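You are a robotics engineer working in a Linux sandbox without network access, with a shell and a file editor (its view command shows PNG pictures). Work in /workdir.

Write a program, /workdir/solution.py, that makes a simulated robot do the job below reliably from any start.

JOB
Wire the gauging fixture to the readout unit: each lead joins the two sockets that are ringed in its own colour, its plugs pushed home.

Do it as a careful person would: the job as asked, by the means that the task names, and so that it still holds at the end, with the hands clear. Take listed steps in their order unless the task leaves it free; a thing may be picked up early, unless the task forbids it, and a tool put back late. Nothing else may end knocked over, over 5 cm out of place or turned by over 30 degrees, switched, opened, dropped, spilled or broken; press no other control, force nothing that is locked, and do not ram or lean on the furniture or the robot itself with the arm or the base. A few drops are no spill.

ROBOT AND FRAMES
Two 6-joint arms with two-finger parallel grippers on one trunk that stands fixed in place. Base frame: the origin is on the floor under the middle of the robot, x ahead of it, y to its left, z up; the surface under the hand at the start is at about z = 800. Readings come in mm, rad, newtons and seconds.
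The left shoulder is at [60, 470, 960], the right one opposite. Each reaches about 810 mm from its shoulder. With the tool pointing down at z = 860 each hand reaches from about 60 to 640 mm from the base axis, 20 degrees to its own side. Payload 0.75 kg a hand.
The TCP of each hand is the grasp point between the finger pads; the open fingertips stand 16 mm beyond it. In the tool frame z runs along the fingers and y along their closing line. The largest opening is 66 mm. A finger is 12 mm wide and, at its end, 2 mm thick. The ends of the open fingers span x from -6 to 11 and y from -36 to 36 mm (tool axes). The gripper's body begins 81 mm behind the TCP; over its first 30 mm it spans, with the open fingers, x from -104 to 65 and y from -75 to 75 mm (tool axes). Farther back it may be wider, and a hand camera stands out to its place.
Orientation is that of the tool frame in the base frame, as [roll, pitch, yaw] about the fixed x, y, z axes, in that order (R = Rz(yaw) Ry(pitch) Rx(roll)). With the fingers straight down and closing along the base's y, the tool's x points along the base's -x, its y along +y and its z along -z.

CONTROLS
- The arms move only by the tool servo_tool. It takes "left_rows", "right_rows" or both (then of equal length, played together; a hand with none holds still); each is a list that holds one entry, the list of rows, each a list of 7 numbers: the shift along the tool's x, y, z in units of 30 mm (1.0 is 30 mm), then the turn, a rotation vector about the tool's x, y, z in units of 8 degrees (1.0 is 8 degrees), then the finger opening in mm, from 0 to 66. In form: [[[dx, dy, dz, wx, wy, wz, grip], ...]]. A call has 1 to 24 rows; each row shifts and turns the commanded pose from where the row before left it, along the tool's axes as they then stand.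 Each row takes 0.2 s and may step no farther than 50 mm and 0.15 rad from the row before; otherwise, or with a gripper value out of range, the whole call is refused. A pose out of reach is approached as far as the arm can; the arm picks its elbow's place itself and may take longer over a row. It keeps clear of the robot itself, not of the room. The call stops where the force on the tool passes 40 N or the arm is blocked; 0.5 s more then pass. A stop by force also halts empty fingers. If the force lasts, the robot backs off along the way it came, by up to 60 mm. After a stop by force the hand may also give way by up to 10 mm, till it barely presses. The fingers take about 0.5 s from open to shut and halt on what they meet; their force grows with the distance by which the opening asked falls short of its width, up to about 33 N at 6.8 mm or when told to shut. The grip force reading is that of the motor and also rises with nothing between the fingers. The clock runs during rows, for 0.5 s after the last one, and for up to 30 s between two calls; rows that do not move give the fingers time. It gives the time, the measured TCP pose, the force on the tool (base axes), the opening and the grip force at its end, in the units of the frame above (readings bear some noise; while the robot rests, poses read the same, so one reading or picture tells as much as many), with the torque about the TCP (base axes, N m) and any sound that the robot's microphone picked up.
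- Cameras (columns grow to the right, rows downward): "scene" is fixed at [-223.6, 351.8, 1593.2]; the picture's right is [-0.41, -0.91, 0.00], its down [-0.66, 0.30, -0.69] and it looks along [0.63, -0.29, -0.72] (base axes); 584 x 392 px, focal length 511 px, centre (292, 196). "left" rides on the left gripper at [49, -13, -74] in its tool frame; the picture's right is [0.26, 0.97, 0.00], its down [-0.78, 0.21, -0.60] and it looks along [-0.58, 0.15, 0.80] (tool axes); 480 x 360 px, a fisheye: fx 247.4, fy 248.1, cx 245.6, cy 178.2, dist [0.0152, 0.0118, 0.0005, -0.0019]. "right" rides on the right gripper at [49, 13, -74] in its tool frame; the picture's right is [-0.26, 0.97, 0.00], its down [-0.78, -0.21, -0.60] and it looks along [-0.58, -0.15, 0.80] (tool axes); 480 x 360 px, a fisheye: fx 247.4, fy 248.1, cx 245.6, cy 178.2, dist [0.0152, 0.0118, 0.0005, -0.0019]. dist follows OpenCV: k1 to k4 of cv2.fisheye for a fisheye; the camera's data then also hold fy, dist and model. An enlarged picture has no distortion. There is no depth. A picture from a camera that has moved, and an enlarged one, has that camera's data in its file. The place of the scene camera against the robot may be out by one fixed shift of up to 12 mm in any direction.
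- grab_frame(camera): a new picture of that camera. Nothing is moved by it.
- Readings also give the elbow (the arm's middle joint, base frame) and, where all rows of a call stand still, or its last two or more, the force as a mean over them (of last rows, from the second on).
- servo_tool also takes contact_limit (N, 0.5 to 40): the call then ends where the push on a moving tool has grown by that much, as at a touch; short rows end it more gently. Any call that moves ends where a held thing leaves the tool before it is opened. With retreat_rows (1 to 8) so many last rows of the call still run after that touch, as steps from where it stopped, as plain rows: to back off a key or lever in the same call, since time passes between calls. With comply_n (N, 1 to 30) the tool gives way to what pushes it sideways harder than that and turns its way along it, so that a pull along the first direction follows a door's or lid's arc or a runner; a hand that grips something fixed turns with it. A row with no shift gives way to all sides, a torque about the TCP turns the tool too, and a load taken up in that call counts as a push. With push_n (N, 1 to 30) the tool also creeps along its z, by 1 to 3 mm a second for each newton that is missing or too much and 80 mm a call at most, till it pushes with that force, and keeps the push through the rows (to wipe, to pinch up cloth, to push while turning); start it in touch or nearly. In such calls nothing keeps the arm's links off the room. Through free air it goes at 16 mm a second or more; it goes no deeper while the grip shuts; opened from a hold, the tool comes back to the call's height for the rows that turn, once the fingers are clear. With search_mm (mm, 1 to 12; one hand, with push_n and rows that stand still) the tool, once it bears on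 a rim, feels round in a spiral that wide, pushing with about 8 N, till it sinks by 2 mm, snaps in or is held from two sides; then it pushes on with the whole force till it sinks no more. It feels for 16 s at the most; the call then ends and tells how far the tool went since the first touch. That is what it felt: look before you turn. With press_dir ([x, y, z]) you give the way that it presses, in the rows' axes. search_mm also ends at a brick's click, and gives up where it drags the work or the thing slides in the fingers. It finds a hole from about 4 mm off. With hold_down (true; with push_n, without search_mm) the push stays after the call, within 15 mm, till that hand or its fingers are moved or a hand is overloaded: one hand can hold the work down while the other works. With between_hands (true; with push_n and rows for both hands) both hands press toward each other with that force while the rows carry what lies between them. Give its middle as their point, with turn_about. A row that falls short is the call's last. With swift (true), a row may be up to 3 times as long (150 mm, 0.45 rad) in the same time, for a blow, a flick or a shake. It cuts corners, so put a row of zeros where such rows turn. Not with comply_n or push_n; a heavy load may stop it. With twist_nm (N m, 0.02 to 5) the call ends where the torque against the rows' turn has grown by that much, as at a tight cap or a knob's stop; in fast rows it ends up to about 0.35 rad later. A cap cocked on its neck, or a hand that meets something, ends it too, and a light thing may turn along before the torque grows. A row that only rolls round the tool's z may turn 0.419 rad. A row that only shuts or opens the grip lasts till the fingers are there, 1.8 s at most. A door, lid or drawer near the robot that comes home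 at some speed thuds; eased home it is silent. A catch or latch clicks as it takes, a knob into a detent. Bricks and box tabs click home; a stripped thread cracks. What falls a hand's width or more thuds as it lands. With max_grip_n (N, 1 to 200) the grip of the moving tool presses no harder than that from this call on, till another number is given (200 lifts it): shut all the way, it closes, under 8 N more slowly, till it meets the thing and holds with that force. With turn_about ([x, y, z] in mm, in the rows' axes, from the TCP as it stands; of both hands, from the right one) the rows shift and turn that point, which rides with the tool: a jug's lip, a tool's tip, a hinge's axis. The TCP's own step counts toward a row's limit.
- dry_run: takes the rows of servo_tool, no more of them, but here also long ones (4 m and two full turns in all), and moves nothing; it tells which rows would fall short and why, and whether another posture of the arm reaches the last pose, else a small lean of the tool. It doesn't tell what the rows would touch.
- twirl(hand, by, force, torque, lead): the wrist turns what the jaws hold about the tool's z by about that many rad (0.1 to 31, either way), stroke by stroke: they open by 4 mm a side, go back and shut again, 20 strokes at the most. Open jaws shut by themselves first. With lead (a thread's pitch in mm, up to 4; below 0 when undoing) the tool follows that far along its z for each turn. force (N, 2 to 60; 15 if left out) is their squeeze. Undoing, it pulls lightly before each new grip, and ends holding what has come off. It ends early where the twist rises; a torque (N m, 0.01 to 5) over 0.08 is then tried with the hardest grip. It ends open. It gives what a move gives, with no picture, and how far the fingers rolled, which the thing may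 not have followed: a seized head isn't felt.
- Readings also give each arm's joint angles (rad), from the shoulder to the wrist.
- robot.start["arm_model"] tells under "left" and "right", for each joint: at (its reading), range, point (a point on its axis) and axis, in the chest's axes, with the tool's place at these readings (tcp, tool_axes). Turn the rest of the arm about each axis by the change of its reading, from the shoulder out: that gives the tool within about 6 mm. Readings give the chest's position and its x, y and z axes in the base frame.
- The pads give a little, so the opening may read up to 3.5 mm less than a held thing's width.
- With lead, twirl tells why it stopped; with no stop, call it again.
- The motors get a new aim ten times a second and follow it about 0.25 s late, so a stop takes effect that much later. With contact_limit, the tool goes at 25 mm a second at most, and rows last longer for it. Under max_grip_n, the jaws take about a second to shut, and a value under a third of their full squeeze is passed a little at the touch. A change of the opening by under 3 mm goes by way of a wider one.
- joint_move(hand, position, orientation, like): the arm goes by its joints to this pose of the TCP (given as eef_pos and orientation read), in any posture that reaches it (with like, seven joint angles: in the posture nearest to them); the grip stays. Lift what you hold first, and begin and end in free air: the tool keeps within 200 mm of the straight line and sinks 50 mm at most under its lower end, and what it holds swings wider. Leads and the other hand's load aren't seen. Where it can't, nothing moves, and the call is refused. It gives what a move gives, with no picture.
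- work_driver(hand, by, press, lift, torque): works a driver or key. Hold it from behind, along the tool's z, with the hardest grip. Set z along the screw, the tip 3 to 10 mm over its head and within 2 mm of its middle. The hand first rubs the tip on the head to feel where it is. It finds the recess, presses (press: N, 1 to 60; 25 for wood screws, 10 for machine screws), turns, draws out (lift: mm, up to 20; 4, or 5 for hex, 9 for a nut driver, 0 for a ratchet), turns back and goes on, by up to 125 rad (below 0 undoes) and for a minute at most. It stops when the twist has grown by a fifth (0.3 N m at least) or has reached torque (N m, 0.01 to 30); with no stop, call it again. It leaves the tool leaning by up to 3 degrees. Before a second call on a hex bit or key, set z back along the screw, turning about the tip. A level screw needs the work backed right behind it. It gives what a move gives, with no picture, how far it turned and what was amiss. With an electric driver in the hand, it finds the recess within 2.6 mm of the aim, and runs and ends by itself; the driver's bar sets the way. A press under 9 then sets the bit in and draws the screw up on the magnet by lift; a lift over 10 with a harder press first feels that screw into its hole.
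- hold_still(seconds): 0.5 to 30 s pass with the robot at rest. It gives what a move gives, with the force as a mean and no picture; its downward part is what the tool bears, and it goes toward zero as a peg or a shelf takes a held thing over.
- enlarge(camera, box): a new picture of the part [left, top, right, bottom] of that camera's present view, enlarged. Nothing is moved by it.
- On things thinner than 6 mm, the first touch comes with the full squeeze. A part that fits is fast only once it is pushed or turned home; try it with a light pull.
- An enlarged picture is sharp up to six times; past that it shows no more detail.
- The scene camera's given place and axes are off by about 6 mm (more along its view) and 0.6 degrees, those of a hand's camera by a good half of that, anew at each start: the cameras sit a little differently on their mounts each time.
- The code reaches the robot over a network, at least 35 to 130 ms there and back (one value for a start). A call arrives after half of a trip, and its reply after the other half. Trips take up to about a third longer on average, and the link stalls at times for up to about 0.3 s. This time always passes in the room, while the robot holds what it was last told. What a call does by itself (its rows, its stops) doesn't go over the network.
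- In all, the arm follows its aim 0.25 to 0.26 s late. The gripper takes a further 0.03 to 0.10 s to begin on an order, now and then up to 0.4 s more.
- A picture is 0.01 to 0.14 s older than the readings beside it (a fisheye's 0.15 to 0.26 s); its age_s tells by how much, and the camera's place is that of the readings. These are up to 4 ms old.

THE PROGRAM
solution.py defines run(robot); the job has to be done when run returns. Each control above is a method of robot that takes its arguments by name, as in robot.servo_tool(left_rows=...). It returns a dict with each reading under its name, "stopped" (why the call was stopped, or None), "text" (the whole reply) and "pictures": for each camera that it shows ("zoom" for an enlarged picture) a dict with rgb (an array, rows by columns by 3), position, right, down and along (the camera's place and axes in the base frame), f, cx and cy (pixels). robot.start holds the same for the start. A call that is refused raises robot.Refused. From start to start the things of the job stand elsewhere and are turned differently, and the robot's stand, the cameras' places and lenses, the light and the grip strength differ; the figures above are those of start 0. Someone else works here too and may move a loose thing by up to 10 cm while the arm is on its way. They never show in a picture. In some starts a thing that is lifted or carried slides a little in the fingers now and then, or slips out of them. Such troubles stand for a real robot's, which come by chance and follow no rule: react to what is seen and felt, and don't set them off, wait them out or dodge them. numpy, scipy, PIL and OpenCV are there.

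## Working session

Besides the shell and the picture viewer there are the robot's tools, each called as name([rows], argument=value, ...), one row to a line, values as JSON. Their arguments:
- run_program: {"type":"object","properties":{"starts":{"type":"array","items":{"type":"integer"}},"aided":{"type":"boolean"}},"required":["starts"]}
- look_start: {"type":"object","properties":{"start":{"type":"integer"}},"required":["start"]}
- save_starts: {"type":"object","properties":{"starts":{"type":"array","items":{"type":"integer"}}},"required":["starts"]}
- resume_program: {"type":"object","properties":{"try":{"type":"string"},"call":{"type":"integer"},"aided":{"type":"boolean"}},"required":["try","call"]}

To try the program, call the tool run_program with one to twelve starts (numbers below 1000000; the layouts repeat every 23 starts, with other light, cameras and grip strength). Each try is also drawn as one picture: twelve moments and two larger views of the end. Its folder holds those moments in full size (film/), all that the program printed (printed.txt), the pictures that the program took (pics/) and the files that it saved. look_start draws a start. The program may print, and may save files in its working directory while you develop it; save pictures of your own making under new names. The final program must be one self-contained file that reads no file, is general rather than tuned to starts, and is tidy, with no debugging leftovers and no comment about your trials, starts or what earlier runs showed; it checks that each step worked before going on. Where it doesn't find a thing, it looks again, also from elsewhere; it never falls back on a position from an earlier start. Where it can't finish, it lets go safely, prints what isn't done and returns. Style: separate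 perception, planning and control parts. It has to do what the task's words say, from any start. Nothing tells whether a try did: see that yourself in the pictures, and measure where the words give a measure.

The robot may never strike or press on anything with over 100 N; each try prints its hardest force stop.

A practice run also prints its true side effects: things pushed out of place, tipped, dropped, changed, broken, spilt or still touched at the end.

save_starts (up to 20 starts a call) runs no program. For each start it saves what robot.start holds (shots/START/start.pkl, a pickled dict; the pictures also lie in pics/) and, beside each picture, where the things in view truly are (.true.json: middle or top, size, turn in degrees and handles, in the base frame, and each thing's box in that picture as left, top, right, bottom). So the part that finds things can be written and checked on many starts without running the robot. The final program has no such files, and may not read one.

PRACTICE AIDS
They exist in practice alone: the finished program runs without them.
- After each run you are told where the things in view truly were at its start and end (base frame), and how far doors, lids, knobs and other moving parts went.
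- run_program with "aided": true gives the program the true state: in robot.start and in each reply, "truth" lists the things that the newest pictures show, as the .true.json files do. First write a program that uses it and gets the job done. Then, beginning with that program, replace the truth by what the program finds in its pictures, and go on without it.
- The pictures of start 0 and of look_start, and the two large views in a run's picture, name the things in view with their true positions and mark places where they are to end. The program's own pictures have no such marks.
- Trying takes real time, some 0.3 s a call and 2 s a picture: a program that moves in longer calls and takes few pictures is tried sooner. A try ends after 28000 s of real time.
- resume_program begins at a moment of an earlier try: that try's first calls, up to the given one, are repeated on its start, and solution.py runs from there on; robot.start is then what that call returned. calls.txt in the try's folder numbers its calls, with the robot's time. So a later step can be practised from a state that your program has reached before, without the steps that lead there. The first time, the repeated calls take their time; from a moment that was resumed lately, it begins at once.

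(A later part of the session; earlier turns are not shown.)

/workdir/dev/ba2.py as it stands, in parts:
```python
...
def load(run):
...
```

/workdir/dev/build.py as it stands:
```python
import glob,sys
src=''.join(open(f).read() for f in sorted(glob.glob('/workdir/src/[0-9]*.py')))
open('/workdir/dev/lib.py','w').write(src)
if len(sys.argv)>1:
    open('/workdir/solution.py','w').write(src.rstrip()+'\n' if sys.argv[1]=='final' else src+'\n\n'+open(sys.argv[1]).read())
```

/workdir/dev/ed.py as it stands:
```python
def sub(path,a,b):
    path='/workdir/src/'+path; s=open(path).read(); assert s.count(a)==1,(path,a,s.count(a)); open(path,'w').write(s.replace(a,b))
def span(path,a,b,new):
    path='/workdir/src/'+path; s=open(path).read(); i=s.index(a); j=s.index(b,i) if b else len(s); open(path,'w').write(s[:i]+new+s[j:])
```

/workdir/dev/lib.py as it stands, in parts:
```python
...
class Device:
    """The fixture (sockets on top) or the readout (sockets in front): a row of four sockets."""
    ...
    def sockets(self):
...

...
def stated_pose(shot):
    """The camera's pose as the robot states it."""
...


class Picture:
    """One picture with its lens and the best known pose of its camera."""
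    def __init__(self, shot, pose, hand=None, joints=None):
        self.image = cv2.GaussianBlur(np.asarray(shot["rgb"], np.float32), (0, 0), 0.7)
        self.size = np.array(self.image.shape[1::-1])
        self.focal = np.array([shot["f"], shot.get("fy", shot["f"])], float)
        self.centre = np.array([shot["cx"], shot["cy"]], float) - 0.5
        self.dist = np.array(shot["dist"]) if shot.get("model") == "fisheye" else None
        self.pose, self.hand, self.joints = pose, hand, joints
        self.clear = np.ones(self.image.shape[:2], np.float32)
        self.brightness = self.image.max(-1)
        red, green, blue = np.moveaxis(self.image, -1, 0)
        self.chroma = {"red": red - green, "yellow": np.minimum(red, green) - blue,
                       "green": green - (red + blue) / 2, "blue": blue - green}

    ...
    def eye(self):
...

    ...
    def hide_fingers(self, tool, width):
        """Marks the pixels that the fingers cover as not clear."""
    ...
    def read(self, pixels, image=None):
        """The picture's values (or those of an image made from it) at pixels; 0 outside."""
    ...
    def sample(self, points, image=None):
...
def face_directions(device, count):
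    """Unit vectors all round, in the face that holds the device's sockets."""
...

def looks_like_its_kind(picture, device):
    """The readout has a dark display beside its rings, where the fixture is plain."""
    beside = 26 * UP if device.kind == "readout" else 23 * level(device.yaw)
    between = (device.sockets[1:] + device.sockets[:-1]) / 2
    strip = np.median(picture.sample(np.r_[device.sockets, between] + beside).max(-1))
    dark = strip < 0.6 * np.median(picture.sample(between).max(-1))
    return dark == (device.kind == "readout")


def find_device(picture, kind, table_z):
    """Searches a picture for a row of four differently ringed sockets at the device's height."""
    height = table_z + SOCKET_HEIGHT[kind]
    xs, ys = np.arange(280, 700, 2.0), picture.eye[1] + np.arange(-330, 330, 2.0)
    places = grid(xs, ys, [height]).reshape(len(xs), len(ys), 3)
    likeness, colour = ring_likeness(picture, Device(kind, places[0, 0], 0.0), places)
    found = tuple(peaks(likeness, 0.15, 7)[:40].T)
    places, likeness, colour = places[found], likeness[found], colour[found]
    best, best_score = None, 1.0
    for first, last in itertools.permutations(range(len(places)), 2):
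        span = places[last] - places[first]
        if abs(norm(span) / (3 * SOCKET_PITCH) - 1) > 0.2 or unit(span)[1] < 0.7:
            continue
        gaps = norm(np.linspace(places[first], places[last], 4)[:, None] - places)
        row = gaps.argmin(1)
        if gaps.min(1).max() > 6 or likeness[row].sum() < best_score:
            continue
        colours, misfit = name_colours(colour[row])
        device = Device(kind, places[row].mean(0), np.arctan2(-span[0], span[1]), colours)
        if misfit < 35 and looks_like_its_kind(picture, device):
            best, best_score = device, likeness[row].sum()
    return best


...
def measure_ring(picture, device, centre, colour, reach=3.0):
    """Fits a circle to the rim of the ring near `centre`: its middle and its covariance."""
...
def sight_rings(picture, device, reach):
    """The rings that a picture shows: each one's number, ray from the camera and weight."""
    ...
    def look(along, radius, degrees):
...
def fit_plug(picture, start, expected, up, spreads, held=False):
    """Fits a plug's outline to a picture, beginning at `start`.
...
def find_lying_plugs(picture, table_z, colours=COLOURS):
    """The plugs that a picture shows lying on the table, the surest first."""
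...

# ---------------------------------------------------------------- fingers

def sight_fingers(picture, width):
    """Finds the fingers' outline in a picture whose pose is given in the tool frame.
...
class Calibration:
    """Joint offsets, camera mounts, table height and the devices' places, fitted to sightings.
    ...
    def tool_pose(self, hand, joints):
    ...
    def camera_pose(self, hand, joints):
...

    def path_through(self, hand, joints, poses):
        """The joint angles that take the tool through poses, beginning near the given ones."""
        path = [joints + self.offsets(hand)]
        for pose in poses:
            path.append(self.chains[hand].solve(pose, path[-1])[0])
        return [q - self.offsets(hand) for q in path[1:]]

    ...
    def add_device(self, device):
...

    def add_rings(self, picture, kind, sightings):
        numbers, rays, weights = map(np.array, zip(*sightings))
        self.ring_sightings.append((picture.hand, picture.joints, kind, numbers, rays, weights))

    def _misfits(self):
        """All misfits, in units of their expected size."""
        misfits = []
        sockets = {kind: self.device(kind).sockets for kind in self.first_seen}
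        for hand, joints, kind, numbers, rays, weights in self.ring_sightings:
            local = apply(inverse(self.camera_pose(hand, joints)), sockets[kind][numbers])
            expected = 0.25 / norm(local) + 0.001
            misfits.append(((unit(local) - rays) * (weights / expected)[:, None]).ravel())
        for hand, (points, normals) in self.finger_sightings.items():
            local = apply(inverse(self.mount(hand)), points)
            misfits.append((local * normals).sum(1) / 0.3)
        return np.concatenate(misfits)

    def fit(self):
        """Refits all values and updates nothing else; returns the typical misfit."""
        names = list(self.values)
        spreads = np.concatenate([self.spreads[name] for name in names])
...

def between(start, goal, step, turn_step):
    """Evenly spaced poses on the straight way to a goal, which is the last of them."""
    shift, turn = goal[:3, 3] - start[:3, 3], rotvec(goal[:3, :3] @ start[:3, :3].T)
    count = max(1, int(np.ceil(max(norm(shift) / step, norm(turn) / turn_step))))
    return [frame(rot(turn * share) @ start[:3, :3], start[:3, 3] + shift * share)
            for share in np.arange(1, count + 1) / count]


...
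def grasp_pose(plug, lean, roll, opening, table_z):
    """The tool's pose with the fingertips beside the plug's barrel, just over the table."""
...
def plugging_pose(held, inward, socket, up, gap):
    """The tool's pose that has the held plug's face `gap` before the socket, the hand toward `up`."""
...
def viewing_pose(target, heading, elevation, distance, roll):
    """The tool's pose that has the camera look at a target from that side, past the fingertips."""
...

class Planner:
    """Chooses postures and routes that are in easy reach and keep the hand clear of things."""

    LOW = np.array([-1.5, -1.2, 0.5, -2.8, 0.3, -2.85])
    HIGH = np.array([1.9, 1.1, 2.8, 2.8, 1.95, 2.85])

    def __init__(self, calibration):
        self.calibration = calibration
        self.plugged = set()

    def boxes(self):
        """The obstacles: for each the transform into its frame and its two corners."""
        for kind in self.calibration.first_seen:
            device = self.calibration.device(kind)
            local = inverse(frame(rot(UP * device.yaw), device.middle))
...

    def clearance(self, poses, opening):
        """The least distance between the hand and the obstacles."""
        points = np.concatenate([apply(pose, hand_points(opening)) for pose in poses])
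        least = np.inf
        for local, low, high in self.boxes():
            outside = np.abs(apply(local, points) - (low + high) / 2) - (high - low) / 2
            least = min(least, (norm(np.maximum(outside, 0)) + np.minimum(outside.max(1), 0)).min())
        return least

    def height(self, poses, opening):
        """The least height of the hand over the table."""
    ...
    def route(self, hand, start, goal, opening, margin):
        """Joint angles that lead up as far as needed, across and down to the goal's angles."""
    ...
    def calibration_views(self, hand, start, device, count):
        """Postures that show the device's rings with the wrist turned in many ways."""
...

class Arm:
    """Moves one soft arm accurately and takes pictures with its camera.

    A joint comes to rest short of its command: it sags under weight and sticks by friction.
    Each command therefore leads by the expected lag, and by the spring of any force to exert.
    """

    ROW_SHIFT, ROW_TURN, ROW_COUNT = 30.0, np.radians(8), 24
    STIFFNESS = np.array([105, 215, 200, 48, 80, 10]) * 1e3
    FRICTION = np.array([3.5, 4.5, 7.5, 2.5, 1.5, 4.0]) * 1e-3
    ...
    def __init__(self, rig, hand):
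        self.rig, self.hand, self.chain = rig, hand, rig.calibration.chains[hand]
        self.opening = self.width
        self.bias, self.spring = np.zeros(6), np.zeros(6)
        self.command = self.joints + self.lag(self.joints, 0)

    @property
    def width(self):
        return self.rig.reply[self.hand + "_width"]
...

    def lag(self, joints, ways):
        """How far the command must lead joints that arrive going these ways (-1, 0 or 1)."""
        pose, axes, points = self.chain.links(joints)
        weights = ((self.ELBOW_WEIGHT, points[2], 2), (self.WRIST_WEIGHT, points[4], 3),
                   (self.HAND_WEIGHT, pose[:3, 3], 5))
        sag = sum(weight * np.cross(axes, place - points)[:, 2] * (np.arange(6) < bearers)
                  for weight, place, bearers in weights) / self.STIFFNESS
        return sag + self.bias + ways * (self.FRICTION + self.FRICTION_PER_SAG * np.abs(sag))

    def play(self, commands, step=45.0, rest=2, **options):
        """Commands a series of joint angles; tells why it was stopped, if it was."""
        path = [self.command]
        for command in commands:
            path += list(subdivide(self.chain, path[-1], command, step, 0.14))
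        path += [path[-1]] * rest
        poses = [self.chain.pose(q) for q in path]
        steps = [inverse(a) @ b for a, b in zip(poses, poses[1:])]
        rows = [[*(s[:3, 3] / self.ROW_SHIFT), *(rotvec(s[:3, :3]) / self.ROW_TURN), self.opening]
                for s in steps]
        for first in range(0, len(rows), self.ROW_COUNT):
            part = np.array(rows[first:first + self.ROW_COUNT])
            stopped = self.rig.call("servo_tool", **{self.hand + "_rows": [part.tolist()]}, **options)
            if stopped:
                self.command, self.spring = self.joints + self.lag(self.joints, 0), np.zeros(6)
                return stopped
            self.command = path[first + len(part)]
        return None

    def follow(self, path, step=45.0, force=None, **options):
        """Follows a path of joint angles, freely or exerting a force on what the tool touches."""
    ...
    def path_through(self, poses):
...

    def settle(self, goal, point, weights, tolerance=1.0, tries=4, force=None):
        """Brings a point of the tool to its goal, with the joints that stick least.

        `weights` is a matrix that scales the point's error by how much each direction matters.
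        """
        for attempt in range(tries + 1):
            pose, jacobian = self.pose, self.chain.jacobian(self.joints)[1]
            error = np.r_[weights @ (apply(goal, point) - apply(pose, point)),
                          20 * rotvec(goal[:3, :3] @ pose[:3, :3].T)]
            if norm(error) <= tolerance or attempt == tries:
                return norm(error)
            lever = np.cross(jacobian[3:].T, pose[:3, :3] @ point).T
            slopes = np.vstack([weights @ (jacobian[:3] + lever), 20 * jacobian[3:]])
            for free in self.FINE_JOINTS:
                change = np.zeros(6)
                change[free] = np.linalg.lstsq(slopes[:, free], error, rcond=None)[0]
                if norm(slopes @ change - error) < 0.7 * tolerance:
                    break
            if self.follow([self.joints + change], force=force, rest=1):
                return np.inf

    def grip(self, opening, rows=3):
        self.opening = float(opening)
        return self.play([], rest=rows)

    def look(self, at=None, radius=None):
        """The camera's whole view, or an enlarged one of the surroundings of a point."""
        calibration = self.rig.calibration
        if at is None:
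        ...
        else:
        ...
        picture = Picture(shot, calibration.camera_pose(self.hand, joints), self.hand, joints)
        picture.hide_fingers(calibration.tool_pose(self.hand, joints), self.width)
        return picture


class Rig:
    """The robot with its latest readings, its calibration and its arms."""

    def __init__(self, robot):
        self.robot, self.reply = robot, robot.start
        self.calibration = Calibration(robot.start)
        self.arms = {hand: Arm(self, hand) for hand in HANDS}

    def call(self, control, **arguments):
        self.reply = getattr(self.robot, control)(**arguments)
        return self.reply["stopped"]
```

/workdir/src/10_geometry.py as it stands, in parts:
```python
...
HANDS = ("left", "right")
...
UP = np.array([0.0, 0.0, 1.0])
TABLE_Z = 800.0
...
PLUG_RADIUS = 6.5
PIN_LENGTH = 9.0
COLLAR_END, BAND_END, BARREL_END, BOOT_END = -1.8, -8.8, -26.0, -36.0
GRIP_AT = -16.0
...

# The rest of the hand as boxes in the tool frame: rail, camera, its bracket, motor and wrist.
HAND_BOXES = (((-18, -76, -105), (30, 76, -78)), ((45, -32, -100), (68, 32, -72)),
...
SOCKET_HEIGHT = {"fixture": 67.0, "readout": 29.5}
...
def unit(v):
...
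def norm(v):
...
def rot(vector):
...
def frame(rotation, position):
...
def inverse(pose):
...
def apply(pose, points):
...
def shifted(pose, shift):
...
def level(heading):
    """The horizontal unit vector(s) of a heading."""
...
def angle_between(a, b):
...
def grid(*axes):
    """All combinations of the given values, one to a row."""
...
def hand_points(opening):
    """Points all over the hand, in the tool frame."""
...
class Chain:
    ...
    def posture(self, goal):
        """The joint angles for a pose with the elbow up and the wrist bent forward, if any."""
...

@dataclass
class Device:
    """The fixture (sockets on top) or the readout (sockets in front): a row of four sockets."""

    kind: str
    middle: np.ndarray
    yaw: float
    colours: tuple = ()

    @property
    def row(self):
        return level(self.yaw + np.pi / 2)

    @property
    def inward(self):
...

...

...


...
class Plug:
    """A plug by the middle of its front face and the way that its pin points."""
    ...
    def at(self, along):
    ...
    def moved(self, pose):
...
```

```bash
cd /workdir; python - <<'E'
import sys; sys.path.insert(0,'/workdir/dev')
from ed import *
# ---------------- perception additions
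sub('20_picture.py','''        self.pose, self.hand, self.joints = pose, hand, joints
''','''        self.shot, self.pose, self.hand, self.joints = shot, pose, hand, joints
''')
sub('24_plugs.py','''# ---------------------------------------------------------------- fingers
''','''def find_held_plug(picture, tool, expected):
    """The plug between the fingers, in the tool frame; it may have slid or swung there."""
    trials = grid(np.arange(-12, 12.1, 2), [-2, 0, 2], np.radians(np.arange(-32, 33, 8)))
    best = expected
    for slide, rise, swing in trials[np.argsort(norm(trials * [1, 1.5, 15]))]:
        axis = rot([0, swing, 0]) @ unit(expected.axis * [1, 0, 1])
        middle = expected.at(BARREL_END / 2) * [1, 0, 1] - rise * UP
        start = Plug(expected.colour, middle + (slide - BARREL_END / 2) * axis, axis).moved(tool)
        plug = fit_plug(picture, start, start, -tool[:3, 2], [5, 2, 4, 0.05, 0.3], held=True)
        if best is expected or plug.score > best.score:
            best = plug.moved(inverse(tool))
        if best.score > 0.8:
            break
    return best


def find_socketed_plug(picture, device, colour):
    """The plug of that colour as it fits best in line with its socket."""
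    home = Plug(colour, device.socket(colour), device.inward)
    starts = [Plug(colour, home.at(-gap), home.axis) for gap in np.arange(0, 10, 1.5)]
    plugs = [fit_plug(picture, start, start, picture.eye - home.face, [5, 1.5, 0.3, 0.05, 0.02])
             for start in starts]
    return max(plugs, key=lambda plug: plug.score)


# ---------------------------------------------------------------- fingers
''')
sub('30_calibration.py','''    def add_rings(self, picture, kind, sightings):
        numbers, rays, weights = map(np.array, zip(*sightings))
        self.ring_sightings.append((picture.hand, picture.joints, kind, numbers, rays, weights))
''','''    def add_rings(self, picture, kind, sightings):
        if len(sightings) >= 2:
            numbers, rays, weights = map(np.array, zip(*sightings))
            self.ring_sightings.append((picture.hand, picture.joints, kind, numbers, rays, weights))

    def learn(self, pictures, kind, opening):
        """Fits to one hand's pictures of a device; tells how many of them agree with the fit."""
        hand, others = pictures[0].hand, self.ring_sightings
        blend = dict(pictures[0].shot, rgb=np.mean([picture.shot["rgb"] for picture in pictures], 0))
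        self.finger_sightings[hand] = sight_fingers(Picture(blend, self.stated_mounts[hand]), opening)
        for reach in (None, 8, 3):
            self.ring_sightings = list(others)
            for picture in pictures:
                picture.pose = self.camera_pose(hand, picture.joints)
                device = self.device(kind) if reach else find_device(picture, kind, self.table_z)
                if device and device.colours == self.first_seen[kind].colours:
                    self.add_rings(picture, kind, sight_rings(picture, device, reach or 12))
            misfit = self.fit()
        return len(self.ring_sightings) - len(others) if misfit < 1.5 else 0
''')
# ---------------- planning additions
sub('40_planning.py','''class Planner:
''','''@dataclass
class Grasp:
    hand: str
    pose: np.ndarray
    opening: float


class Planner:
''')
s=open('src/40_planning.py').read().rstrip()+'''

    def view(self, hand, target, headings, elevation, distance):
        """The first posture that looks at a target from one of the headings with room to spare."""
        for lift, heading, roll in itertools.product((0, 30, 60), headings, (0, np.pi)):
            pose = viewing_pose(target, heading, elevation, distance + lift, roll)
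            if min(self.clearance([pose], MAX_OPENING), self.height([pose], MAX_OPENING)) > 20:
                joints = self.posture(hand, pose)
                if joints is not None:
                    return joints
        return None

    def grasps(self, hand, plug, opening):
        """The ways to pick up a lying plug, the most suitable first."""
        for roll, lean in itertools.product(np.radians([0, 6, -6, 12, -12]), np.radians([30, 22, 14, 38, 6])):
            pose = grasp_pose(plug, lean, roll, opening, self.calibration.table_z)
            poses = [pose, shifted(pose, HOVER * UP)]
            if self.clearance(poses, opening) > 4 and all(self.posture(hand, p) is not None for p in poses):
                yield Grasp(hand, pose, opening)

    def plugging_side(self, hand, held, kind):
        """The best side of the socket for the hand to be on, or None if none will do."""
        device = self.calibration.device(kind)
        if kind == "readout":
            turns = np.radians([0, 15, -15, 30, -30])
            sides = [rot(device.inward * turn) @ UP for turn in turns]
        else:
            turns = np.radians(np.arange(0, 180, 12))
            sides = level(device.yaw + np.sign(self.calibration.chains[hand].shoulder[1]) * (np.pi / 2 + turns))
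            turns = turns - np.radians(24)
        best, least = None, np.inf
        for turn, side in zip(turns, sides):
            poses = [plugging_pose(held, device.inward, device.socket(held.colour), side, gap)
                     for gap in (0, STAND_OFF)]
            clearance = min(self.clearance(poses[:1], RELEASE), self.height(poses[:1], RELEASE))
            postures = [self.posture(hand, pose) for pose in poses] if clearance > 3 else [None]
            if all(joints is not None for joints in postures):
                wrist = postures[0][3:5]
                cost = abs(turn) + 4 * max(0.6 - wrist[1], 0) + max(abs(wrist[0]) - 1.6, 0) + max(8 - clearance, 0) / 8
                if cost < least:
                    best, least = side, cost
        return best

    def grasp_for(self, plug, kind, opening):
        """A grasp from which the plug can go straight into the device; failing that, any grasp."""
        fallback = None
        for hand in sorted(HANDS, key=lambda hand: hand != OWN_HAND[kind]):
            for grasp in itertools.islice(self.grasps(hand, plug, opening), 5):
                if self.plugging_side(hand, plug.moved(inverse(grasp.pose)), kind) is not None:
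                    return grasp
                fallback = fallback or grasp
        return fallback

    def home_of_plugs(self, kind):
        """Where, and pointing which way, a plug lies handy for the device."""
        device = self.calibration.device(kind)
        outward = device.row * (1 if kind == "fixture" else -1)
        place = device.middle + 100 * outward - (120 if kind == "fixture" else 85) * level(device.yaw)
        return np.r_[place[:2], self.calibration.table_z + PLUG_RADIUS], outward

    def search_places(self, kind):
        """Places all along the bench to look for a plug, the likeliest first."""
        home, outward = self.home_of_plugs(kind)
        steps = grid([0, 110, -110], np.arange(-630, 200, 90))
        steps = steps[np.argsort(norm(steps * [6, 1] + [0, 10]), kind="stable")]
        return [home + [ahead, 0, 0] + along * outward for ahead, along in steps]


'''
open('src/40_planning.py','w').write(s)
sub('40_planning.py','''def between(start''','''OWN_HAND = {"readout": "right", "fixture": "left"}
HOVER, STAND_OFF = 45.0, 30.0
MAX_OPENING, RELEASE = 66.0, 22.0


def between(start''')
sub('40_planning.py','''    HIGH = np.array([1.9, 1.1, 2.8, 2.8, 1.95, 2.85])
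''','''    HIGH = np.array([1.9, 1.1, 2.8, 2.8, 1.95, 2.85])
    PARKED = np.array([-0.1, -0.3, 1.8, 0.0, 1.6, 0.0])
''')
# ---------------- control
sub('50_control.py','''class Arm:
''','''class Setback(Exception):
    """A step did not work."""


class Arm:
''')
sub('50_control.py','''        self.command = self.joints + self.lag(self.joints, 0)

    @property
    def width''','''        self.command, self.command_known = self.joints + self.lag(self.joints, 0), False

    @property
    def width''')
span('50_control.py','''    @property
    def force(self):''','''    def lag(self''','')
sub('50_control.py','''                self.command, self.spring = self.joints + self.lag(self.joints, 0), np.zeros(6)
''','''                self.command, self.command_known = self.joints + self.lag(self.joints, 0), False
                self.spring = np.zeros(6)
''')
span('50_control.py','''    def path_through(self''','''    def settle(''','''    def through(self, poses, step=25.0, **options):
        return self.follow(self.rig.calibration.path_through(self.hand, self.joints, poses), step, **options)

    def glide(self, goal, step=25.0, **options):
        """Goes along a straight line."""
        return self.through(between(self.pose, goal, 20.0, 0.1), step, **options)

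    def anchor(self):
        """Makes the robot's command the same as the one reckoned with here, in free air."""
        if not self.command_known:
            pose = self.chain.pose(self.command)
            self.command_known = not self.rig.call(
                "joint_move", hand=self.hand, position=pose[:3, 3].tolist(),
                orientation=Rotation.from_matrix(pose[:3, :3]).as_euler("xyz").tolist(),
                like=np.insert(self.command, 2, 0).tolist())

    def travel(self, goal, opening=None, step=45.0, margin=25.0):
        """Goes round the obstacles to the given joint angles."""
        if goal is None:
            raise Setback("a place is out of reach")
        self.opening = self.opening if opening is None else opening
        room = max(self.opening, round(self.width))
        stopped = self.follow(self.rig.planner.route(self.hand, self.joints, goal, room, margin), step)
        if stopped:
            raise Setback(f"a move was stopped: {stopped}")
        self.anchor()

''')
sub('50_control.py','''        picture.hide_fingers(calibration.tool_pose(self.hand, joints), self.width)
        return picture
''','''        picture.hide_fingers(calibration.tool_pose(self.hand, joints), self.width)
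        return picture

    def take(self, grasp, plug):
        """Goes down from over a plug, grips and lifts it; gives the plug in the tool frame."""
        self.opening = grasp.opening
        stopped = self.glide(shifted(grasp.pose, 8 * UP)) or self.glide(grasp.pose, rest=1)
        miss = self.settle(grasp.pose, FINGERTIP, np.diag([0.4, 0.4, 1]), tries=2)
        if stopped or miss > 3:
            raise Setback("the fingers did not get down beside the plug")
        held = plug.moved(inverse(self.pose))
        self.grip(0)
        if not self.holds_plug:
            raise Setback(f"the fingers closed to {self.width:.1f} mm, which is not a plug")
        if self.glide(shifted(self.pose, HOVER * UP - 15 * plug.axis), rest=0) or not self.holds_plug:
            raise Setback("the plug slipped out as it was lifted")
        return held

    @property
    def holds_plug(self):
        return self.opening == 0 and 9.5 < self.width < 2 * PLUG_RADIUS + 0.3

    def let_go(self, back=40.0):
        """Opens the fingers and draws them back along their length."""
        if self.opening < RELEASE and self.width < RELEASE - 3:
            self.grip(RELEASE)
        way = unit(UP * 0.3 - self.pose[:3, 2])
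        self.glide(shifted(self.pose, back * way), rest=0)


class Insertion:
    """Brings a held plug's pin into a socket by touch, and pushes the plug home."""

    FEEL_FORCE, PUSH_FORCES, PULL_FORCE = 7.0, (11.0, 15.0, 19.0, 23.0), 2.0

    def __init__(self, arm, held, socket, inward, side):
        self.arm, self.held, self.socket, self.inward, self.side = arm, held, socket, inward, side

    def pose(self, gap):
        return plugging_pose(self.held, self.inward, self.socket, self.side, gap)

    @property
    def gap(self):
        return (self.socket - apply(self.arm.pose, self.held.face)) @ self.inward

    def enter(self):
        """Sets the pin on the socket and feels round in small circles till it sinks in."""
        arm, pin, force = self.arm, self.held.at(PIN_LENGTH), self.FEEL_FORCE * self.inward
        sideways = np.eye(3) - np.outer(self.inward, self.inward)
        if arm.glide(self.pose(PIN_LENGTH + 3.5)):
            return False
        arm.settle(self.pose(PIN_LENGTH + 2.5), pin, 0.3 * np.eye(3) + 0.7 * sideways, tries=2)
        touching, aim = self.pose(PIN_LENGTH), np.zeros(3)
        stopped = arm.glide(touching, 4, force=force, rest=1)
        for radius in (0, 2.0, 3.2):
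            if stopped or self.gap < PIN_LENGTH - 1.6:
                break
            aim += 0.5 * sideways @ (apply(touching, pin) - apply(arm.pose, pin))
            turns = np.arange(9 if radius else 0) * np.pi / 4
            circle = [aim + radius * rot(turn * self.inward) @ self.side for turn in turns]
            stopped = arm.through([shifted(touching, shift) for shift in circle + [aim]], force=force, rest=1)
        return not stopped and self.gap < PIN_LENGTH - 1.0

    def push(self):
        """Pushes ever harder till the plug snaps home; tells whether it did."""
        arm = self.arm
        for force in self.PUSH_FORCES:
            if arm.rig.heard("snap"):
                break
            goal = shifted(arm.pose, self.inward * max(self.gap, 0))
            if arm.glide(goal, 4, force=force * self.inward, rest=1) or self.gap > PIN_LENGTH - 2:
                break
        return arm.rig.heard("snap")

    def withstands_pull(self):
        before = self.gap
        self.arm.glide(self.arm.pose, force=-self.PULL_FORCE * self.inward, rest=1)
        return self.gap < before + 2.5 and not self.arm.rig.heard("pop")

    def withdraw(self):
        self.arm.glide(shifted(self.arm.pose, -12 * self.inward), 6, force=np.zeros(3), rest=0)
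''')
span('50_control.py','''class Rig:''',None,'''class Rig:
    """The robot with its latest readings, its calibration, its planner and its arms."""

    def __init__(self, robot):
        self.robot, self.reply, self.sounds = robot, robot.start, ""
        self.calibration = Calibration(robot.start)
        self.planner = Planner(self.calibration)
        self.arms = {hand: Arm(self, hand) for hand in HANDS}

    def call(self, control, **arguments):
        self.reply = getattr(self.robot, control)(**arguments)
        self.sounds += str(self.reply.get("heard", ""))
        return self.reply["stopped"]

    def heard(self, sound):
        return sound in self.sounds

    def park(self, hand):
        arm = self.arms[hand]
        if np.abs(arm.joints - Planner.PARKED).max() > 0.15:
            arm.travel(Planner.PARKED, margin=60)

    def arm(self, hand):
        """One arm, with the other out of its way."""
        self.park(HANDS[1 - HANDS.index(hand)])
        return self.arms[hand]


''')
sub('50_control.py','''    def grip(self, opening, rows=3):
        self.opening = float(opening)
        return self.play([], rest=rows)
''','''    def grip(self, opening):
        self.opening = float(opening)
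        return self.play([], rest=3)
''')
sub('10_geometry.py','''# The rest of the hand''','''FINGERTIP = np.array([2.5, 0.0, 15.7])

# The rest of the hand''')
E
cat > src/60_job.py <<'E'
# ======================================================================================
# The job
# ======================================================================================

class Job:
    """Surveys the bench, connects the eight plugs and inspects them."""

    def __init__(self, robot):
        self.rig = Rig(robot)
        self.calibration, self.planner = self.rig.calibration, self.rig.planner
        self.plugged = self.planner.plugged
        self.lying = []

    # ------------------------------------------------------------ finding things

    def survey(self, kind):
        """Finds a device and calibrates its hand on it."""
        hand = OWN_HAND[kind]
        arm, side = self.rig.arm(hand), np.sign(self.calibration.chains[hand].shoulder[1])
        for x, y in itertools.product((460, 530, 390), (140, 20, 270, -110)):
            target = np.array([x, side * y, TABLE_Z + SOCKET_HEIGHT[kind]])
            joints = self.planner.view(hand, target, [np.pi], np.radians(50), 260)
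            if joints is None:
                continue
            arm.travel(joints, MAX_OPENING, margin=70)
            pictures = [arm.look()]
            device = find_device(pictures[0], kind, self.calibration.table_z)
            if device is None:
                continue
            self.calibration.add_device(device)
            for joints in self.planner.calibration_views(hand, arm.joints, device, 7):
                arm.travel(joints, margin=45)
                pictures.append(arm.look())
            if self.calibration.learn(pictures, kind, arm.width) >= 5:
                return
        raise Setback(f"the {kind} was not found")

    def note_plugs(self, picture):
        """Remembers the loose plugs that a picture shows, and gives them."""
        found = [plug for plug in find_lying_plugs(picture, self.calibration.table_z)
                 if self.planner.is_loose(plug, picture.eye)]
        self.lying = found + [old for old in self.lying if not any(
            new.colour == old.colour and norm(new.face - old.face) < 40 for new in found)]
        return found

    def forget(self, plug):
        self.lying = [other for other in self.lying if other is not plug]

    def remembered(self, kind, colour):
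        """The likeliest remembered plug for a socket: the nearer end, while both are loose."""
        home = self.planner.home_of_plugs(kind)[0]
        reach = np.inf if any(colour == plugged for _, plugged in self.plugged) else 270
        plugs = [plug for plug in self.lying if plug.colour == colour and norm(plug.face - home) < reach]
        return max(plugs, key=lambda plug: plug.score - norm(plug.face - home) / 1000, default=None)

    def search(self, kind, colour):
        """Gives plugs that may be the one for a socket, looking over the bench as needed."""
        outward = self.planner.home_of_plugs(kind)[1]
        places = self.planner.search_places(kind)
        while places:
            plug = self.remembered(kind, colour)
            if plug is not None:
                yield plug
                self.forget(plug)
                continue
            place = places.pop(0)
            for hand in sorted(HANDS, key=lambda hand: hand != OWN_HAND[kind]):
                joints = self.planner.view(hand, place, [np.arctan2(-outward[1], -outward[0])], np.radians(88), 170)
                if joints is not None:
                    arm = self.rig.arm(hand)
                    arm.travel(joints, MAX_OPENING, margin=20)
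                    self.note_plugs(arm.look())
                    break

    def close_in(self, plug, kind, opening):
        """Hovers over a plug till it is seen to lie still there; gives it and its grasp."""
        for _ in range(4):
            grasp = self.planner.grasp_for(plug, kind, self.planner.opening_for(plug, self.lying, opening))
            if grasp is None:
                return None
            arm = self.rig.arm(grasp.hand)
            arm.travel(self.planner.posture(grasp.hand, shifted(grasp.pose, HOVER * UP)), grasp.opening)
            self.forget(plug)
            found = self.note_plugs(arm.look(plug.at(GRIP_AT), 50))
            before, plug = plug, next((new for new in found if new.colour == plug.colour), None)
            if plug is None:
                self.note_plugs(arm.look())
                return None
            if norm(plug.face - before.face) < 12 and angle_between(plug.axis, before.axis) < 0.2:
                final = self.planner.grasp_for(plug, kind, self.planner.opening_for(plug, self.lying, opening))
                if final and final.hand == grasp.hand and plug.score > 0.35:
                    return plug, final
        return None

    # ------------------------------------------------------------ connecting

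    def pick(self, kind, colour, opening):
        """Finds and lifts the plug for a socket; gives the arm and the plug in its tool frame."""
        for plug in self.search(kind, colour):
            aim = self.close_in(plug, kind, opening)
            if aim is not None:
                plug, grasp = aim
                arm = self.rig.arms[grasp.hand]
                return arm, arm.take(grasp, plug), plug
        raise Setback("no loose plug was found")

    def line_up(self, arm, held, kind):
        """Holds the plug before its socket and measures both there; gives the insertion."""
        device = self.calibration.device(kind)
        socket = device.socket(held.colour)
        for _ in range(3):
            side = self.planner.plugging_side(arm.hand, held, kind)
            if side is None:
                raise Setback("the plug cannot go in as it is held")
            goal = plugging_pose(held, device.inward, socket, side, STAND_OFF)
            near = norm(goal[:3, 3] - arm.pose[:3, 3]) < STAND_OFF
            if near:
                arm.glide(goal)
            else:
                arm.travel(self.planner.posture(arm.hand, goal), step=30)
            if not arm.holds_plug:
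                raise Setback("the plug slipped out")
            picture = arm.look(apply(arm.pose, held.face), 45)
            before, held = held, find_held_plug(picture, self.calibration.tool_pose(arm.hand, picture.joints), held)
            if held.score < 0.45:
                raise Setback("the plug was not seen in the fingers")
            if angle_between(held.axis, before.axis) < 0.12:
                break
        ring = measure_ring(picture, device, socket, held.colour)
        if ring is not None and ring[1] < 0.5:
            socket = ring[0]
        return Insertion(arm, held, socket, device.inward, side)

    def plug_in(self, arm, held, kind):
        """Inserts the held plug and lets go of it once it is fast."""
        for shift in (0.0, 0.0, 2.5, -2.5):
            insertion = self.line_up(arm, held, kind)
            held = insertion.held
            insertion.socket = insertion.socket + shift * insertion.side
            self.rig.sounds = ""
            if insertion.enter() and insertion.push() and insertion.withstands_pull():
                self.plugged.add((kind, held.colour))
                arm.let_go()
                return
            insertion.withdraw()
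        raise Setback("the plug did not go home")

    def put_down(self, arm, held, kind):
        """Lays a held plug on the bench, handy for the device."""
        for pose in self.planner.resting_poses(held, kind, self.lying):
            joints = self.planner.posture(arm.hand, shifted(pose, HOVER * UP))
            if joints is not None and self.planner.posture(arm.hand, pose) is not None:
                arm.travel(joints, step=30)
                arm.glide(pose)
                self.lying.append(held.moved(arm.pose))
                return

    def connect(self, kind, colour):
        """Gets one plug into its socket, beginning anew after a setback."""
        for opening in (21.0, 21.0, 17.0, 25.0, 17.0):
            held = None
            try:
                arm, held, plug = self.pick(kind, colour, opening)
                self.forget(plug)
                self.plug_in(arm, held, kind)
                return
            except Setback as setback:
                print(f"{colour} at the {kind}: {setback}")
                self.recover(held, kind)

    def recover(self, held, kind):
        """Frees the hands after a setback."""
        for arm in self.rig.arms.values():
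            if held is not None and arm.holds_plug:
                try:
                    self.put_down(arm, held, kind)
                except Setback as setback:
                    print(f"putting the plug down: {setback}")
            if arm.opening == 0 or self.planner.height([arm.pose], RELEASE) < 20:
                arm.let_go()

    # ------------------------------------------------------------ inspecting

    def inspect(self, kind):
        """Looks at a device's sockets; only plugs that sit home stay on the list."""
        arm, device = self.rig.arm(OWN_HAND[kind]), self.calibration.device(kind)
        elevation = np.radians(75 if kind == "readout" else 35)
        target = device.middle - 15 * device.inward
        arm.travel(self.planner.view(arm.hand, target, [device.yaw + np.pi], elevation, 180), MAX_OPENING, margin=50)
        picture = arm.look(target, 85)
        for colour in device.colours:
            plug = find_socketed_plug(picture, device, colour)
            gap = (device.socket(colour) - plug.face) @ device.inward
            print("INSPECT", kind, colour, round(plug.score, 2), round(gap, 1))

    def run(self):
        for arm in self.rig.arms.values():
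            arm.anchor()
        for kind in ("fixture", "readout"):
            self.survey(kind)
        for kind in ("readout", "fixture"):
            colours = self.calibration.device(kind).colours
            for colour in colours[::-1] if kind == "readout" else colours:
                self.connect(kind, colour)
        for kind in ("fixture", "readout"):
            self.inspect(kind)
        for hand in HANDS:
            self.rig.park(hand)


def run(robot):
    Job(robot).run()
E
python - <<'E'
s=open('/workdir/src/40_planning.py').read().rstrip()+'''

    def is_loose(self, plug, eye):
        """Tells a plug on the bench from one in a socket and from the look of a device."""
        middle = plug.at(GRIP_AT)
        for kind, colour in self.plugged:
            device = self.calibration.device(kind)
            socketed = device.socket(colour) + GRIP_AT * device.inward
            if colour == plug.colour and norm(np.cross(socketed - eye, unit(middle - eye))) < 20:
                return False
        return self.distance(np.linspace(middle, eye, 40)) > 0

    def opening_for(self, plug, others, usual):
        """An opening that lets the fingers pass between a plug and its neighbours."""
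        own = plug.at(np.arange(-30, 0, 4))
        gaps = [norm(own[:, None] - other.at(np.arange(-30, 4, 4))).min() for other in others]
        return float(np.clip(round(min([gap for gap in gaps if gap > 8], default=99) - 2), 16, usual))

    def resting_poses(self, held, kind, others):
        """Poses of the tool that lay a held plug down at a free place."""
        home, outward = self.home_of_plugs(kind)
        for along, ahead in grid([0, -50, -100, 50], [0, 25, -25]):
            face = home + along * outward + [ahead, 0, 2]
            pose = plugging_pose(held, outward, face, UP, 0)
            pose = shifted(pose, UP * max(2 - self.height([pose], RELEASE), 0))
            if all(norm(other.face - face) > 30 for other in others) and self.clearance([pose], RELEASE) > 4:
                yield pose


'''
s=s.replace('''    def clearance(self, poses, opening):
        """The least distance between the hand and the obstacles."""
        points = np.concatenate([apply(pose, hand_points(opening)) for pose in poses])
        least = np.inf
''','''    def clearance(self, poses, opening):
        """The least distance between the hand and the obstacles."""
        return self.distance(np.concatenate([apply(pose, hand_points(opening)) for pose in poses]))

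    def distance(self, points):
        least = np.inf
''')
open('/workdir/src/40_planning.py','w').write(s)
E
python dev/build.py; cat > dev/plan.py <<'E'
import sys; sys.path.insert(0,'/workdir/dev')
from lib import *; import pickle,time,glob,json
np.set_printoptions(precision=2,suppress=True,linewidth=200)
FIX={}
for s in range(23):
    st=pickle.load(open(f'shots/{s}/start.pkl','rb')); cal=Calibration(st); pl=Planner(cal)
    T={}
    for f in glob.glob(f'shots/{s}/pics/*.true.json'):
        for t in json.load(open(f))['things']:
            if t['name'].endswith('plug') and t['centre'][2]>800:
                ax=level(np.radians(t['yaw']+90)); ax*=np.sign(ax[1]*(t['centre'][1]-60)); T[t['name'].split()[0],'fixture' if t['centre'][1]>60 else 'readout']=Plug(t['name'].split()[0],np.array(t['centre'])+14*ax,ax)
    out=[]
    for c in ('scene','left','right'):
        P=Picture(st['pictures'][c],stated_pose(st['pictures'][c]))
        if c=='scene': P.pose=P.pose.copy()
        for k in('fixture','readout'):
            d=find_device(P,k,800)
            if d: out.append(f"{c[0]}{k[0]} {d.middle[:2].round()} {d.yaw:.2f} {''.join(x[0] for x in d.colours)}")
    print(s,*out,sep=' | ')
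E
python dev/plan.py
```

```text
0 | sf [430. 248.] 0.02 bgyr | lf [422. 266.] -0.03 bgyr | rr [387. -20.] -0.02 grby
1 | lf [493. 182.] -0.02 bgyr | rf [417. -80.] 0.02 grby | rr [442. -82.] 0.02 grby
2 | lf [420. 217.] -0.03 bgyr | lr [377. -45.] -0.02 grby | rr [396. -70.] -0.00 grby
3 | rf [ 386. -122.] -0.00 grby | rr [ 406. -125.] -0.00 grby
4 | lf [540. 257.] -0.05 bgyr
5 | lf [430. 172.] -0.05 bgyr | lr [386. -87.] -0.02 grby | rr [ 387. -139.] -0.05 grby
6 | lf [428. 144.] -0.00 bgyr | rr [ 392. -118.] -0.10 grby
7 | lr [ 382. -107.] -0.03 grby | rf [ 343. -102.] -0.09 grby | rr [ 360. -101.] -0.10 grby
8 | lf [446. 230.] -0.03 bgyr | rr [387. -64.] -0.05 grby
9 | lf [444. 141.] -0.06 bgyr | rr [ 383. -119.] 0.05 grby
10 | lf [463.  95.] 0.05 bgyr | lr [ 435. -196.] 0.04 grby
11 | lf [420. 202.] -0.07 bgyr | rr [382. -53.] -0.03 grby
12 | lf [488. 106.] -0.00 bgyr | rr [ 407. -177.] -0.05 grby
13 | rr [388. -51.] 0.03 grby
14 | lf [493. 110.] 0.02 bgyr | rf [ 416. -180.] -0.07 grby | rr [ 438. -184.] -0.07 grby
15 | lf [485. 203.] -0.08 bgyr | lr [430. -53.] -0.07 grby | rf [403. -74.] 0.02 grby | rr [426. -75.] 0.03 grby
16 | lf [518.  92.] -0.03 bgyr | rf [ 459. -164.] 0.06 grby | rr [ 484. -161.] 0.07 grby
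17 | lf [441. 163.] -0.02 bgyr | lr [ 404. -101.] -0.00 grby | rr [ 386. -130.] -0.03 grby
18 | sf [ 392. -233.] 0.02 grby | lf [490.  76.] 0.03 bgyr
19 | sf [478. 161.] -0.00 bgyr | lf [454. 184.] 0.07 bgyr | rf [ 420. -119.] -0.00 grby | rr [ 440. -122.] -0.00 grby
20 | sf [452. 246.] -0.02 bgyr | lf [430. 260.] -0.02 bgyr | rf [373.  -5.] 0.06 grby | rr [394.  -7.] 0.07 grby
21 | lf [532. 164.] -0.02 bgyr | rr [ 486. -107.] -0.02 grby
22 | lf [428. 215.] 0.03 bgyr | lr [400. -49.] 0.04 grby | rf [368. -63.] 0.07 grby | rr [386. -65.] 0.09 grby
```

```bash
cd /workdir; cat > dev/kind.py <<'E'
import sys; sys.path.insert(0,'/workdir/dev')
import lib
from lib import *; import pickle,time,glob,json
from rec import read; from cal1 import pictures
lib.looks_like_its_kind=lambda p,d: True
R={'b':[],'g':[]}
def go(P):
    for k in('fixture','readout'):
        d=find_device(P,k,800)
        if d and d.colours[0][0] in R:
            between=(d.sockets[1:]+d.sockets[:-1])/2
            ring=np.median(P.sample(d.sockets[:,None]+9.5*face_directions(d,10)),1)
            b=P.sample(between)
            across=UP if k=='readout' else level(d.yaw)
            strip=np.median(P.sample(between+np.arange(4,28,2.)[:,None,None]*across).max(-1),1).min()
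            R[d.colours[0][0]].append((k[0]=='f',np.median(b.max(-1))/np.median(ring.max(-1)),np.median(b.min(-1))/np.median(ring.max(-1)),strip/np.median(b.max(-1)),np.median(b.min(-1))/np.median(b.max(-1))))
for s in range(23):
    st=pickle.load(open(f'shots/{s}/start.pkl','rb'))
    for c in ('scene','left','right'): go(Picture(st['pictures'][c],stated_pose(st['pictures'][c])))
for run in('runs/005_start0','runs/005_start23'):
    L=read(run+'/log.pkl')
    for P in pictures(L,Calibration(L[0][3]))[::2]: go(P)
np.set_printoptions(precision=2,suppress=True,linewidth=200)
for k,v in R.items():
    v=np.array(v)
    for f in(0,1):
        w=v[v[:,0]==f]
        if len(w): print(k,'as fixture' if f else 'as readout',len(w)); print(np.percentile(w[:,1:],[0,5,50,95,100],axis=0).T)
E
python dev/kind.py
```

```text
b as readout 23
[[0.8  0.83 0.94 1.02 1.06]
 [0.66 0.69 0.75 0.87 0.89]
 [0.82 0.89 0.94 0.99 1.  ]
 [0.77 0.77 0.83 0.88 0.89]]
b as fixture 45
[[0.65 0.68 0.85 0.99 1.  ]
 [0.56 0.6  0.74 0.89 0.9 ]
 [0.96 0.96 0.99 1.02 1.04]
 [0.82 0.83 0.89 0.92 0.92]]
g as readout 51
[[1.06 1.09 1.15 1.21 1.23]
 [0.7  0.94 1.05 1.11 1.14]
 [0.26 0.29 0.39 0.63 0.74]
 [0.66 0.81 0.91 0.98 0.99]]
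g as fixture 13
[[1.09 1.11 1.17 1.26 1.33]
 [0.45 0.56 0.83 1.05 1.07]
 [0.3  0.3  0.37 0.43 0.44]
 [0.41 0.5  0.72 0.89 0.9 ]]
```

```bash
cd /workdir; python - <<'E'
import sys; sys.path.insert(0,'/workdir/dev')
from ed import *
span('22_sockets.py','def looks_like_its_kind','def find_device','''def looks_like_its_kind(picture, device):
    """The readout has a dark display beside its rings, where the fixture is plain."""
    beside = np.outer(np.arange(0, 28, 2), UP if device.kind == "readout" else level(device.yaw))
    midway = (device.sockets[1:] + device.sockets[:-1]) / 2
    strips = np.median(picture.sample(midway + beside[:, None], picture.brightness), 1)
    return (strips.min() < 0.78 * strips[0]) == (device.kind == "readout")


''')
E
python dev/build.py; cat > dev/plan.py <<'E'
import sys; sys.path.insert(0,'/workdir/dev')
from lib import *; import pickle,time,glob,json
np.set_printoptions(precision=2,suppress=True,linewidth=200)
OFF=[(0,0),(50,-50),(0,-50),(0,-100),(100,0),(0,-100),(0,-100),(0,-100),(0,-50),(0,-100),(50,-150),(0,-50),(50,-150),(0,-50),(50,-150),(50,-50),(100,-150),(0,-100),(50,-200),(50,-100),(0,0),(100,-100),(0,-50)]
def setup(s):
    st=pickle.load(open(f'shots/{s}/start.pkl','rb')); cal=Calibration(st); pl=Planner(cal)
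    T={}
    for f in glob.glob(f'shots/{s}/pics/*.true.json'):
        for t in json.load(open(f))['things']:
            if t['name'].endswith('plug') and t['centre'][2]>800:
                ax=level(np.radians(t['yaw']+90)); ax*=np.sign(ax[1]*(t['centre'][1]-60)); T['fixture' if t['centre'][1]>60 else 'readout',t['name'].split()[0]]=Plug(t['name'].split()[0],np.array(t['centre'])+14*ax,ax)
    dx,dy=OFF[s]
    cal.add_device(Device('fixture',np.array([429+dx,254+dy,866.]),0.,('blue','green','yellow','red')))
    cal.add_device(Device('readout',np.array([390+dx,-16+dy,829.]),0.,('green','red','blue','yellow')))
    return st,cal,pl,T
if __name__=='__main__':
  for s in range(23):
    st,cal,pl,T=setup(s); out=[]; t=time.time()
    for k in('readout','fixture'):
        h=OWN_HAND[k]; d=cal.device(k)
        out.append('V%d'%len(pl.calibration_views(h,Planner.PARKED,d,7)))
        for c in d.colours[::-1] if k=='readout' else d.colours:
            p=T.get((k,c))
            if p is None: out.append('none'); continue
            o=pl.opening_for(p,[x for x in T.values()],21); g=pl.grasp_for(p,k,o)
            if g is None: out.append('NOGRASP'); continue
            held=p.moved(inverse(g.pose)); side=pl.plugging_side(g.hand,held,k)
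            lean=np.degrees(np.arcsin(held.axis[2])); roll=np.degrees(np.arcsin(g.pose[2,1]))
            a='X' if side is None else np.degrees(np.arcsin(side[1]) if k=='readout' else np.arctan2(side[1],side[0])).round().astype(int)
            q=None if side is None else pl.posture(g.hand,plugging_pose(held,d.inward,d.socket(c),side,0))
            out.append(f"{g.hand[0] if g.hand!=h else ''}{lean:.0f}{'/%.0f'%roll if abs(roll)>1 else ''}{'o%d'%o if o<21 else ''}>{a}"+('' if q is None else f"({q[3]:.1f},{q[4]:.1f})"))
            pl.plugged.add((k,c))
    for k in('readout','fixture'):
        d=cal.device(k)
        out.append('i' if pl.view(OWN_HAND[k],d.middle-15*d.inward,[np.pi],np.radians(75 if k=='readout' else 35),180) is not None else 'NOINSP')
    print(s,*out,round(time.time()-t,1))
E
python dev/plan.py
```

```text
0 V7 22/-12>0(-0.4,1.2) 30>0(-0.6,1.0) 30>0(-0.6,0.9) 30>0(-0.7,0.8) V7 30>102(1.6,0.9) 30>114(1.8,0.8) 30>114(1.7,0.9) 30>114(1.5,0.9) i i 1.1
1 V7 30/-6>0(-0.6,1.0) 30>0(-0.6,0.9) 30>0(-0.6,0.8) 30>0(-0.7,0.7) V7 30>114(1.8,0.6) 30>114(1.7,0.7) 30>114(1.7,0.8) 30>114(1.6,0.8) i i 1.0
2 V7 22/-6>0(-0.4,1.0) 30>0(-0.6,0.9) 30>0(-0.7,0.8) 30>0(-0.7,0.7) V7 30>102(1.6,0.8) 30>114(1.9,0.7) 30>114(1.8,0.8) 30>114(1.7,0.8) i i 1.0
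3 V7 14/-6>0(-0.2,1.0) 30>0(-0.7,0.8) 30>0(-0.7,0.7) 30>0(-0.8,0.6) V7 30>102(1.7,0.7) 30>114(2.0,0.6) 30>102(1.6,0.8) 30>102(1.5,0.9) i i 1.1
4 V7 30>-15(-0.4,0.8) 30>0(-0.5,1.1) none 30>0(-0.6,0.8) V7 30>114(1.6,0.7) 30>114(1.5,0.8) 30>114(1.5,0.9) 30>114(1.4,0.9) i i 0.9
5 V7 6/-6>0(-0.1,1.1) 30>0(-0.7,0.8) 30>0(-0.7,0.7) 30>0(-0.8,0.6) V7 30>102(1.7,0.7) 30>114(2.0,0.6) 30>102(1.6,0.8) 30>102(1.5,0.9) i i 1.0
6 V7 14/-6>0(-0.2,1.0) 30o16>0(-0.7,0.8) 30o16>0(-0.7,0.7) 30>0(-0.8,0.6) V7 30>102(1.7,0.7) 30>114(2.0,0.6) 30>102(1.6,0.8) 30>102(1.5,0.9) i i 1.0
7 V7 30/-6>0(-0.6,0.8) 30>0(-0.7,0.8) 30>0(-0.7,0.7) 30>0(-0.8,0.6) V7 30>102(1.7,0.7) 30>114(2.0,0.6) 30>102(1.6,0.8) 30>102(1.5,0.9) i i 0.9
8 V7 30>0(-0.6,1.0) 30>0(-0.6,0.9) 6>0(-0.1,1.0) 30>0(-0.7,0.7) V7 30>102(1.6,0.8) 30>114(1.9,0.7) 30>114(1.8,0.8) 30>114(1.7,0.8) i i 0.9
9 V7 14>0(-0.2,1.0) 30>0(-0.7,0.8) 30>0(-0.7,0.7) 30>0(-0.8,0.6) V7 30>102(1.7,0.7) 30>114(2.0,0.6) 22>102(1.8,1.0) 30>102(1.5,0.9) i i 0.9
10 V7 30>0(-0.7,0.7) 30>0(-0.7,0.7) 30>0(-0.8,0.6) 30>0(-0.8,0.5) V7 30>102(1.5,0.7) 30>114(1.8,0.5) 30>102(1.5,0.8) 30>114(1.8,0.7) i i 0.8
11 V7 30>0(-0.6,1.0) 30>0(-0.6,0.9) 30>0(-0.7,0.8) 30>0(-0.7,0.7) V7 30>102(1.6,0.8) 30>114(1.9,0.7) 30>114(1.8,0.8) 30>114(1.7,0.8) i i 1.0
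12 V7 30>0(-0.7,0.7) 30>0(-0.7,0.7) 30>0(-0.8,0.6) 30>0(-0.8,0.5) V7 30>102(1.5,0.7) 30>114(1.8,0.5) 30>102(1.5,0.8) 30>114(1.8,0.7) i i 1.0
13 V7 30/-6>0(-0.6,1.0) 30>0(-0.6,0.9) 30>0(-0.7,0.8) 30>0(-0.7,0.7) V7 30>102(1.6,0.8) 30>114(1.9,0.7) 30>114(1.8,0.8) 30>114(1.7,0.8) i i 1.1
14 V7 22/-12>0(-0.4,0.8) 30>0(-0.7,0.7) 30>0(-0.8,0.6) 30>0(-0.8,0.5) V7 30>102(1.5,0.7) 30>114(1.8,0.5) 30>102(1.5,0.8) 30>114(1.8,0.7) i i 0.9
15 V7 NOGRASP 30>0(-0.6,0.9) 30>0(-0.6,0.8) 30>0(-0.7,0.7) V7 30>114(1.8,0.6) 30>114(1.7,0.7) 30>114(1.7,0.8) 30>114(1.6,0.8) i i 1.0
16 V7 30>0(-0.6,0.7) 30>0(-0.6,0.7) 30>0(-0.7,0.6) 30>0(-0.7,0.5) V7 30>102(1.4,0.7) 30>114(1.6,0.5) 30>114(1.6,0.6) 30>114(1.6,0.7) i i 0.9
17 V7 30>0(-0.6,0.8) 30>0(-0.7,0.8) 30>0(-0.7,0.7) 30>0(-0.8,0.6) V7 30>102(1.7,0.7) 30>114(2.0,0.6) 30>102(1.6,0.8) 30>102(1.5,0.9) i i 1.0
18 V7 6/-6>0(-0.1,1.0) 30>0(-0.8,0.6) 30>0(-0.8,0.5) 30>15(-0.9,0.7) V7 30>162(-1.5,0.6) 30>102(1.5,0.6) 30>102(1.5,0.7) 30>102(1.5,0.8) i i 0.8
19 V7 6/-6>0(-0.1,1.2) 30>0(-0.6,0.8) 30>0(-0.7,0.7) 30>0(-0.7,0.6) V7 30>102(1.5,0.7) 30>114(1.8,0.6) 22>102(1.7,1.0) 30>114(1.7,0.8) i i 1.0
20 V7 NOGRASP 30>0(-0.6,1.0) 30>0(-0.6,0.9) 30>0(-0.7,0.8) V7 30>102(1.6,0.9) 30>114(1.8,0.8) 30>114(1.7,0.9) 30>114(1.5,0.9) i i 1.0
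21 V7 14/-6>0(-0.2,1.1) 30>0(-0.6,0.8) 30>0(-0.6,0.7) 30>0(-0.7,0.6) V7 30>114(1.6,0.6) 30>114(1.6,0.6) 6>-174(-2.0,1.2) 30>114(1.6,0.8) i i 1.0
22 V7 30/-6>0(-0.6,1.0) 30>0(-0.6,0.9) 30>0(-0.7,0.8) 30>0(-0.7,0.7) V7 30>102(1.6,0.8) 30>114(1.9,0.7) 30>114(1.8,0.8) 30>114(1.7,0.8) i i 1.1
```

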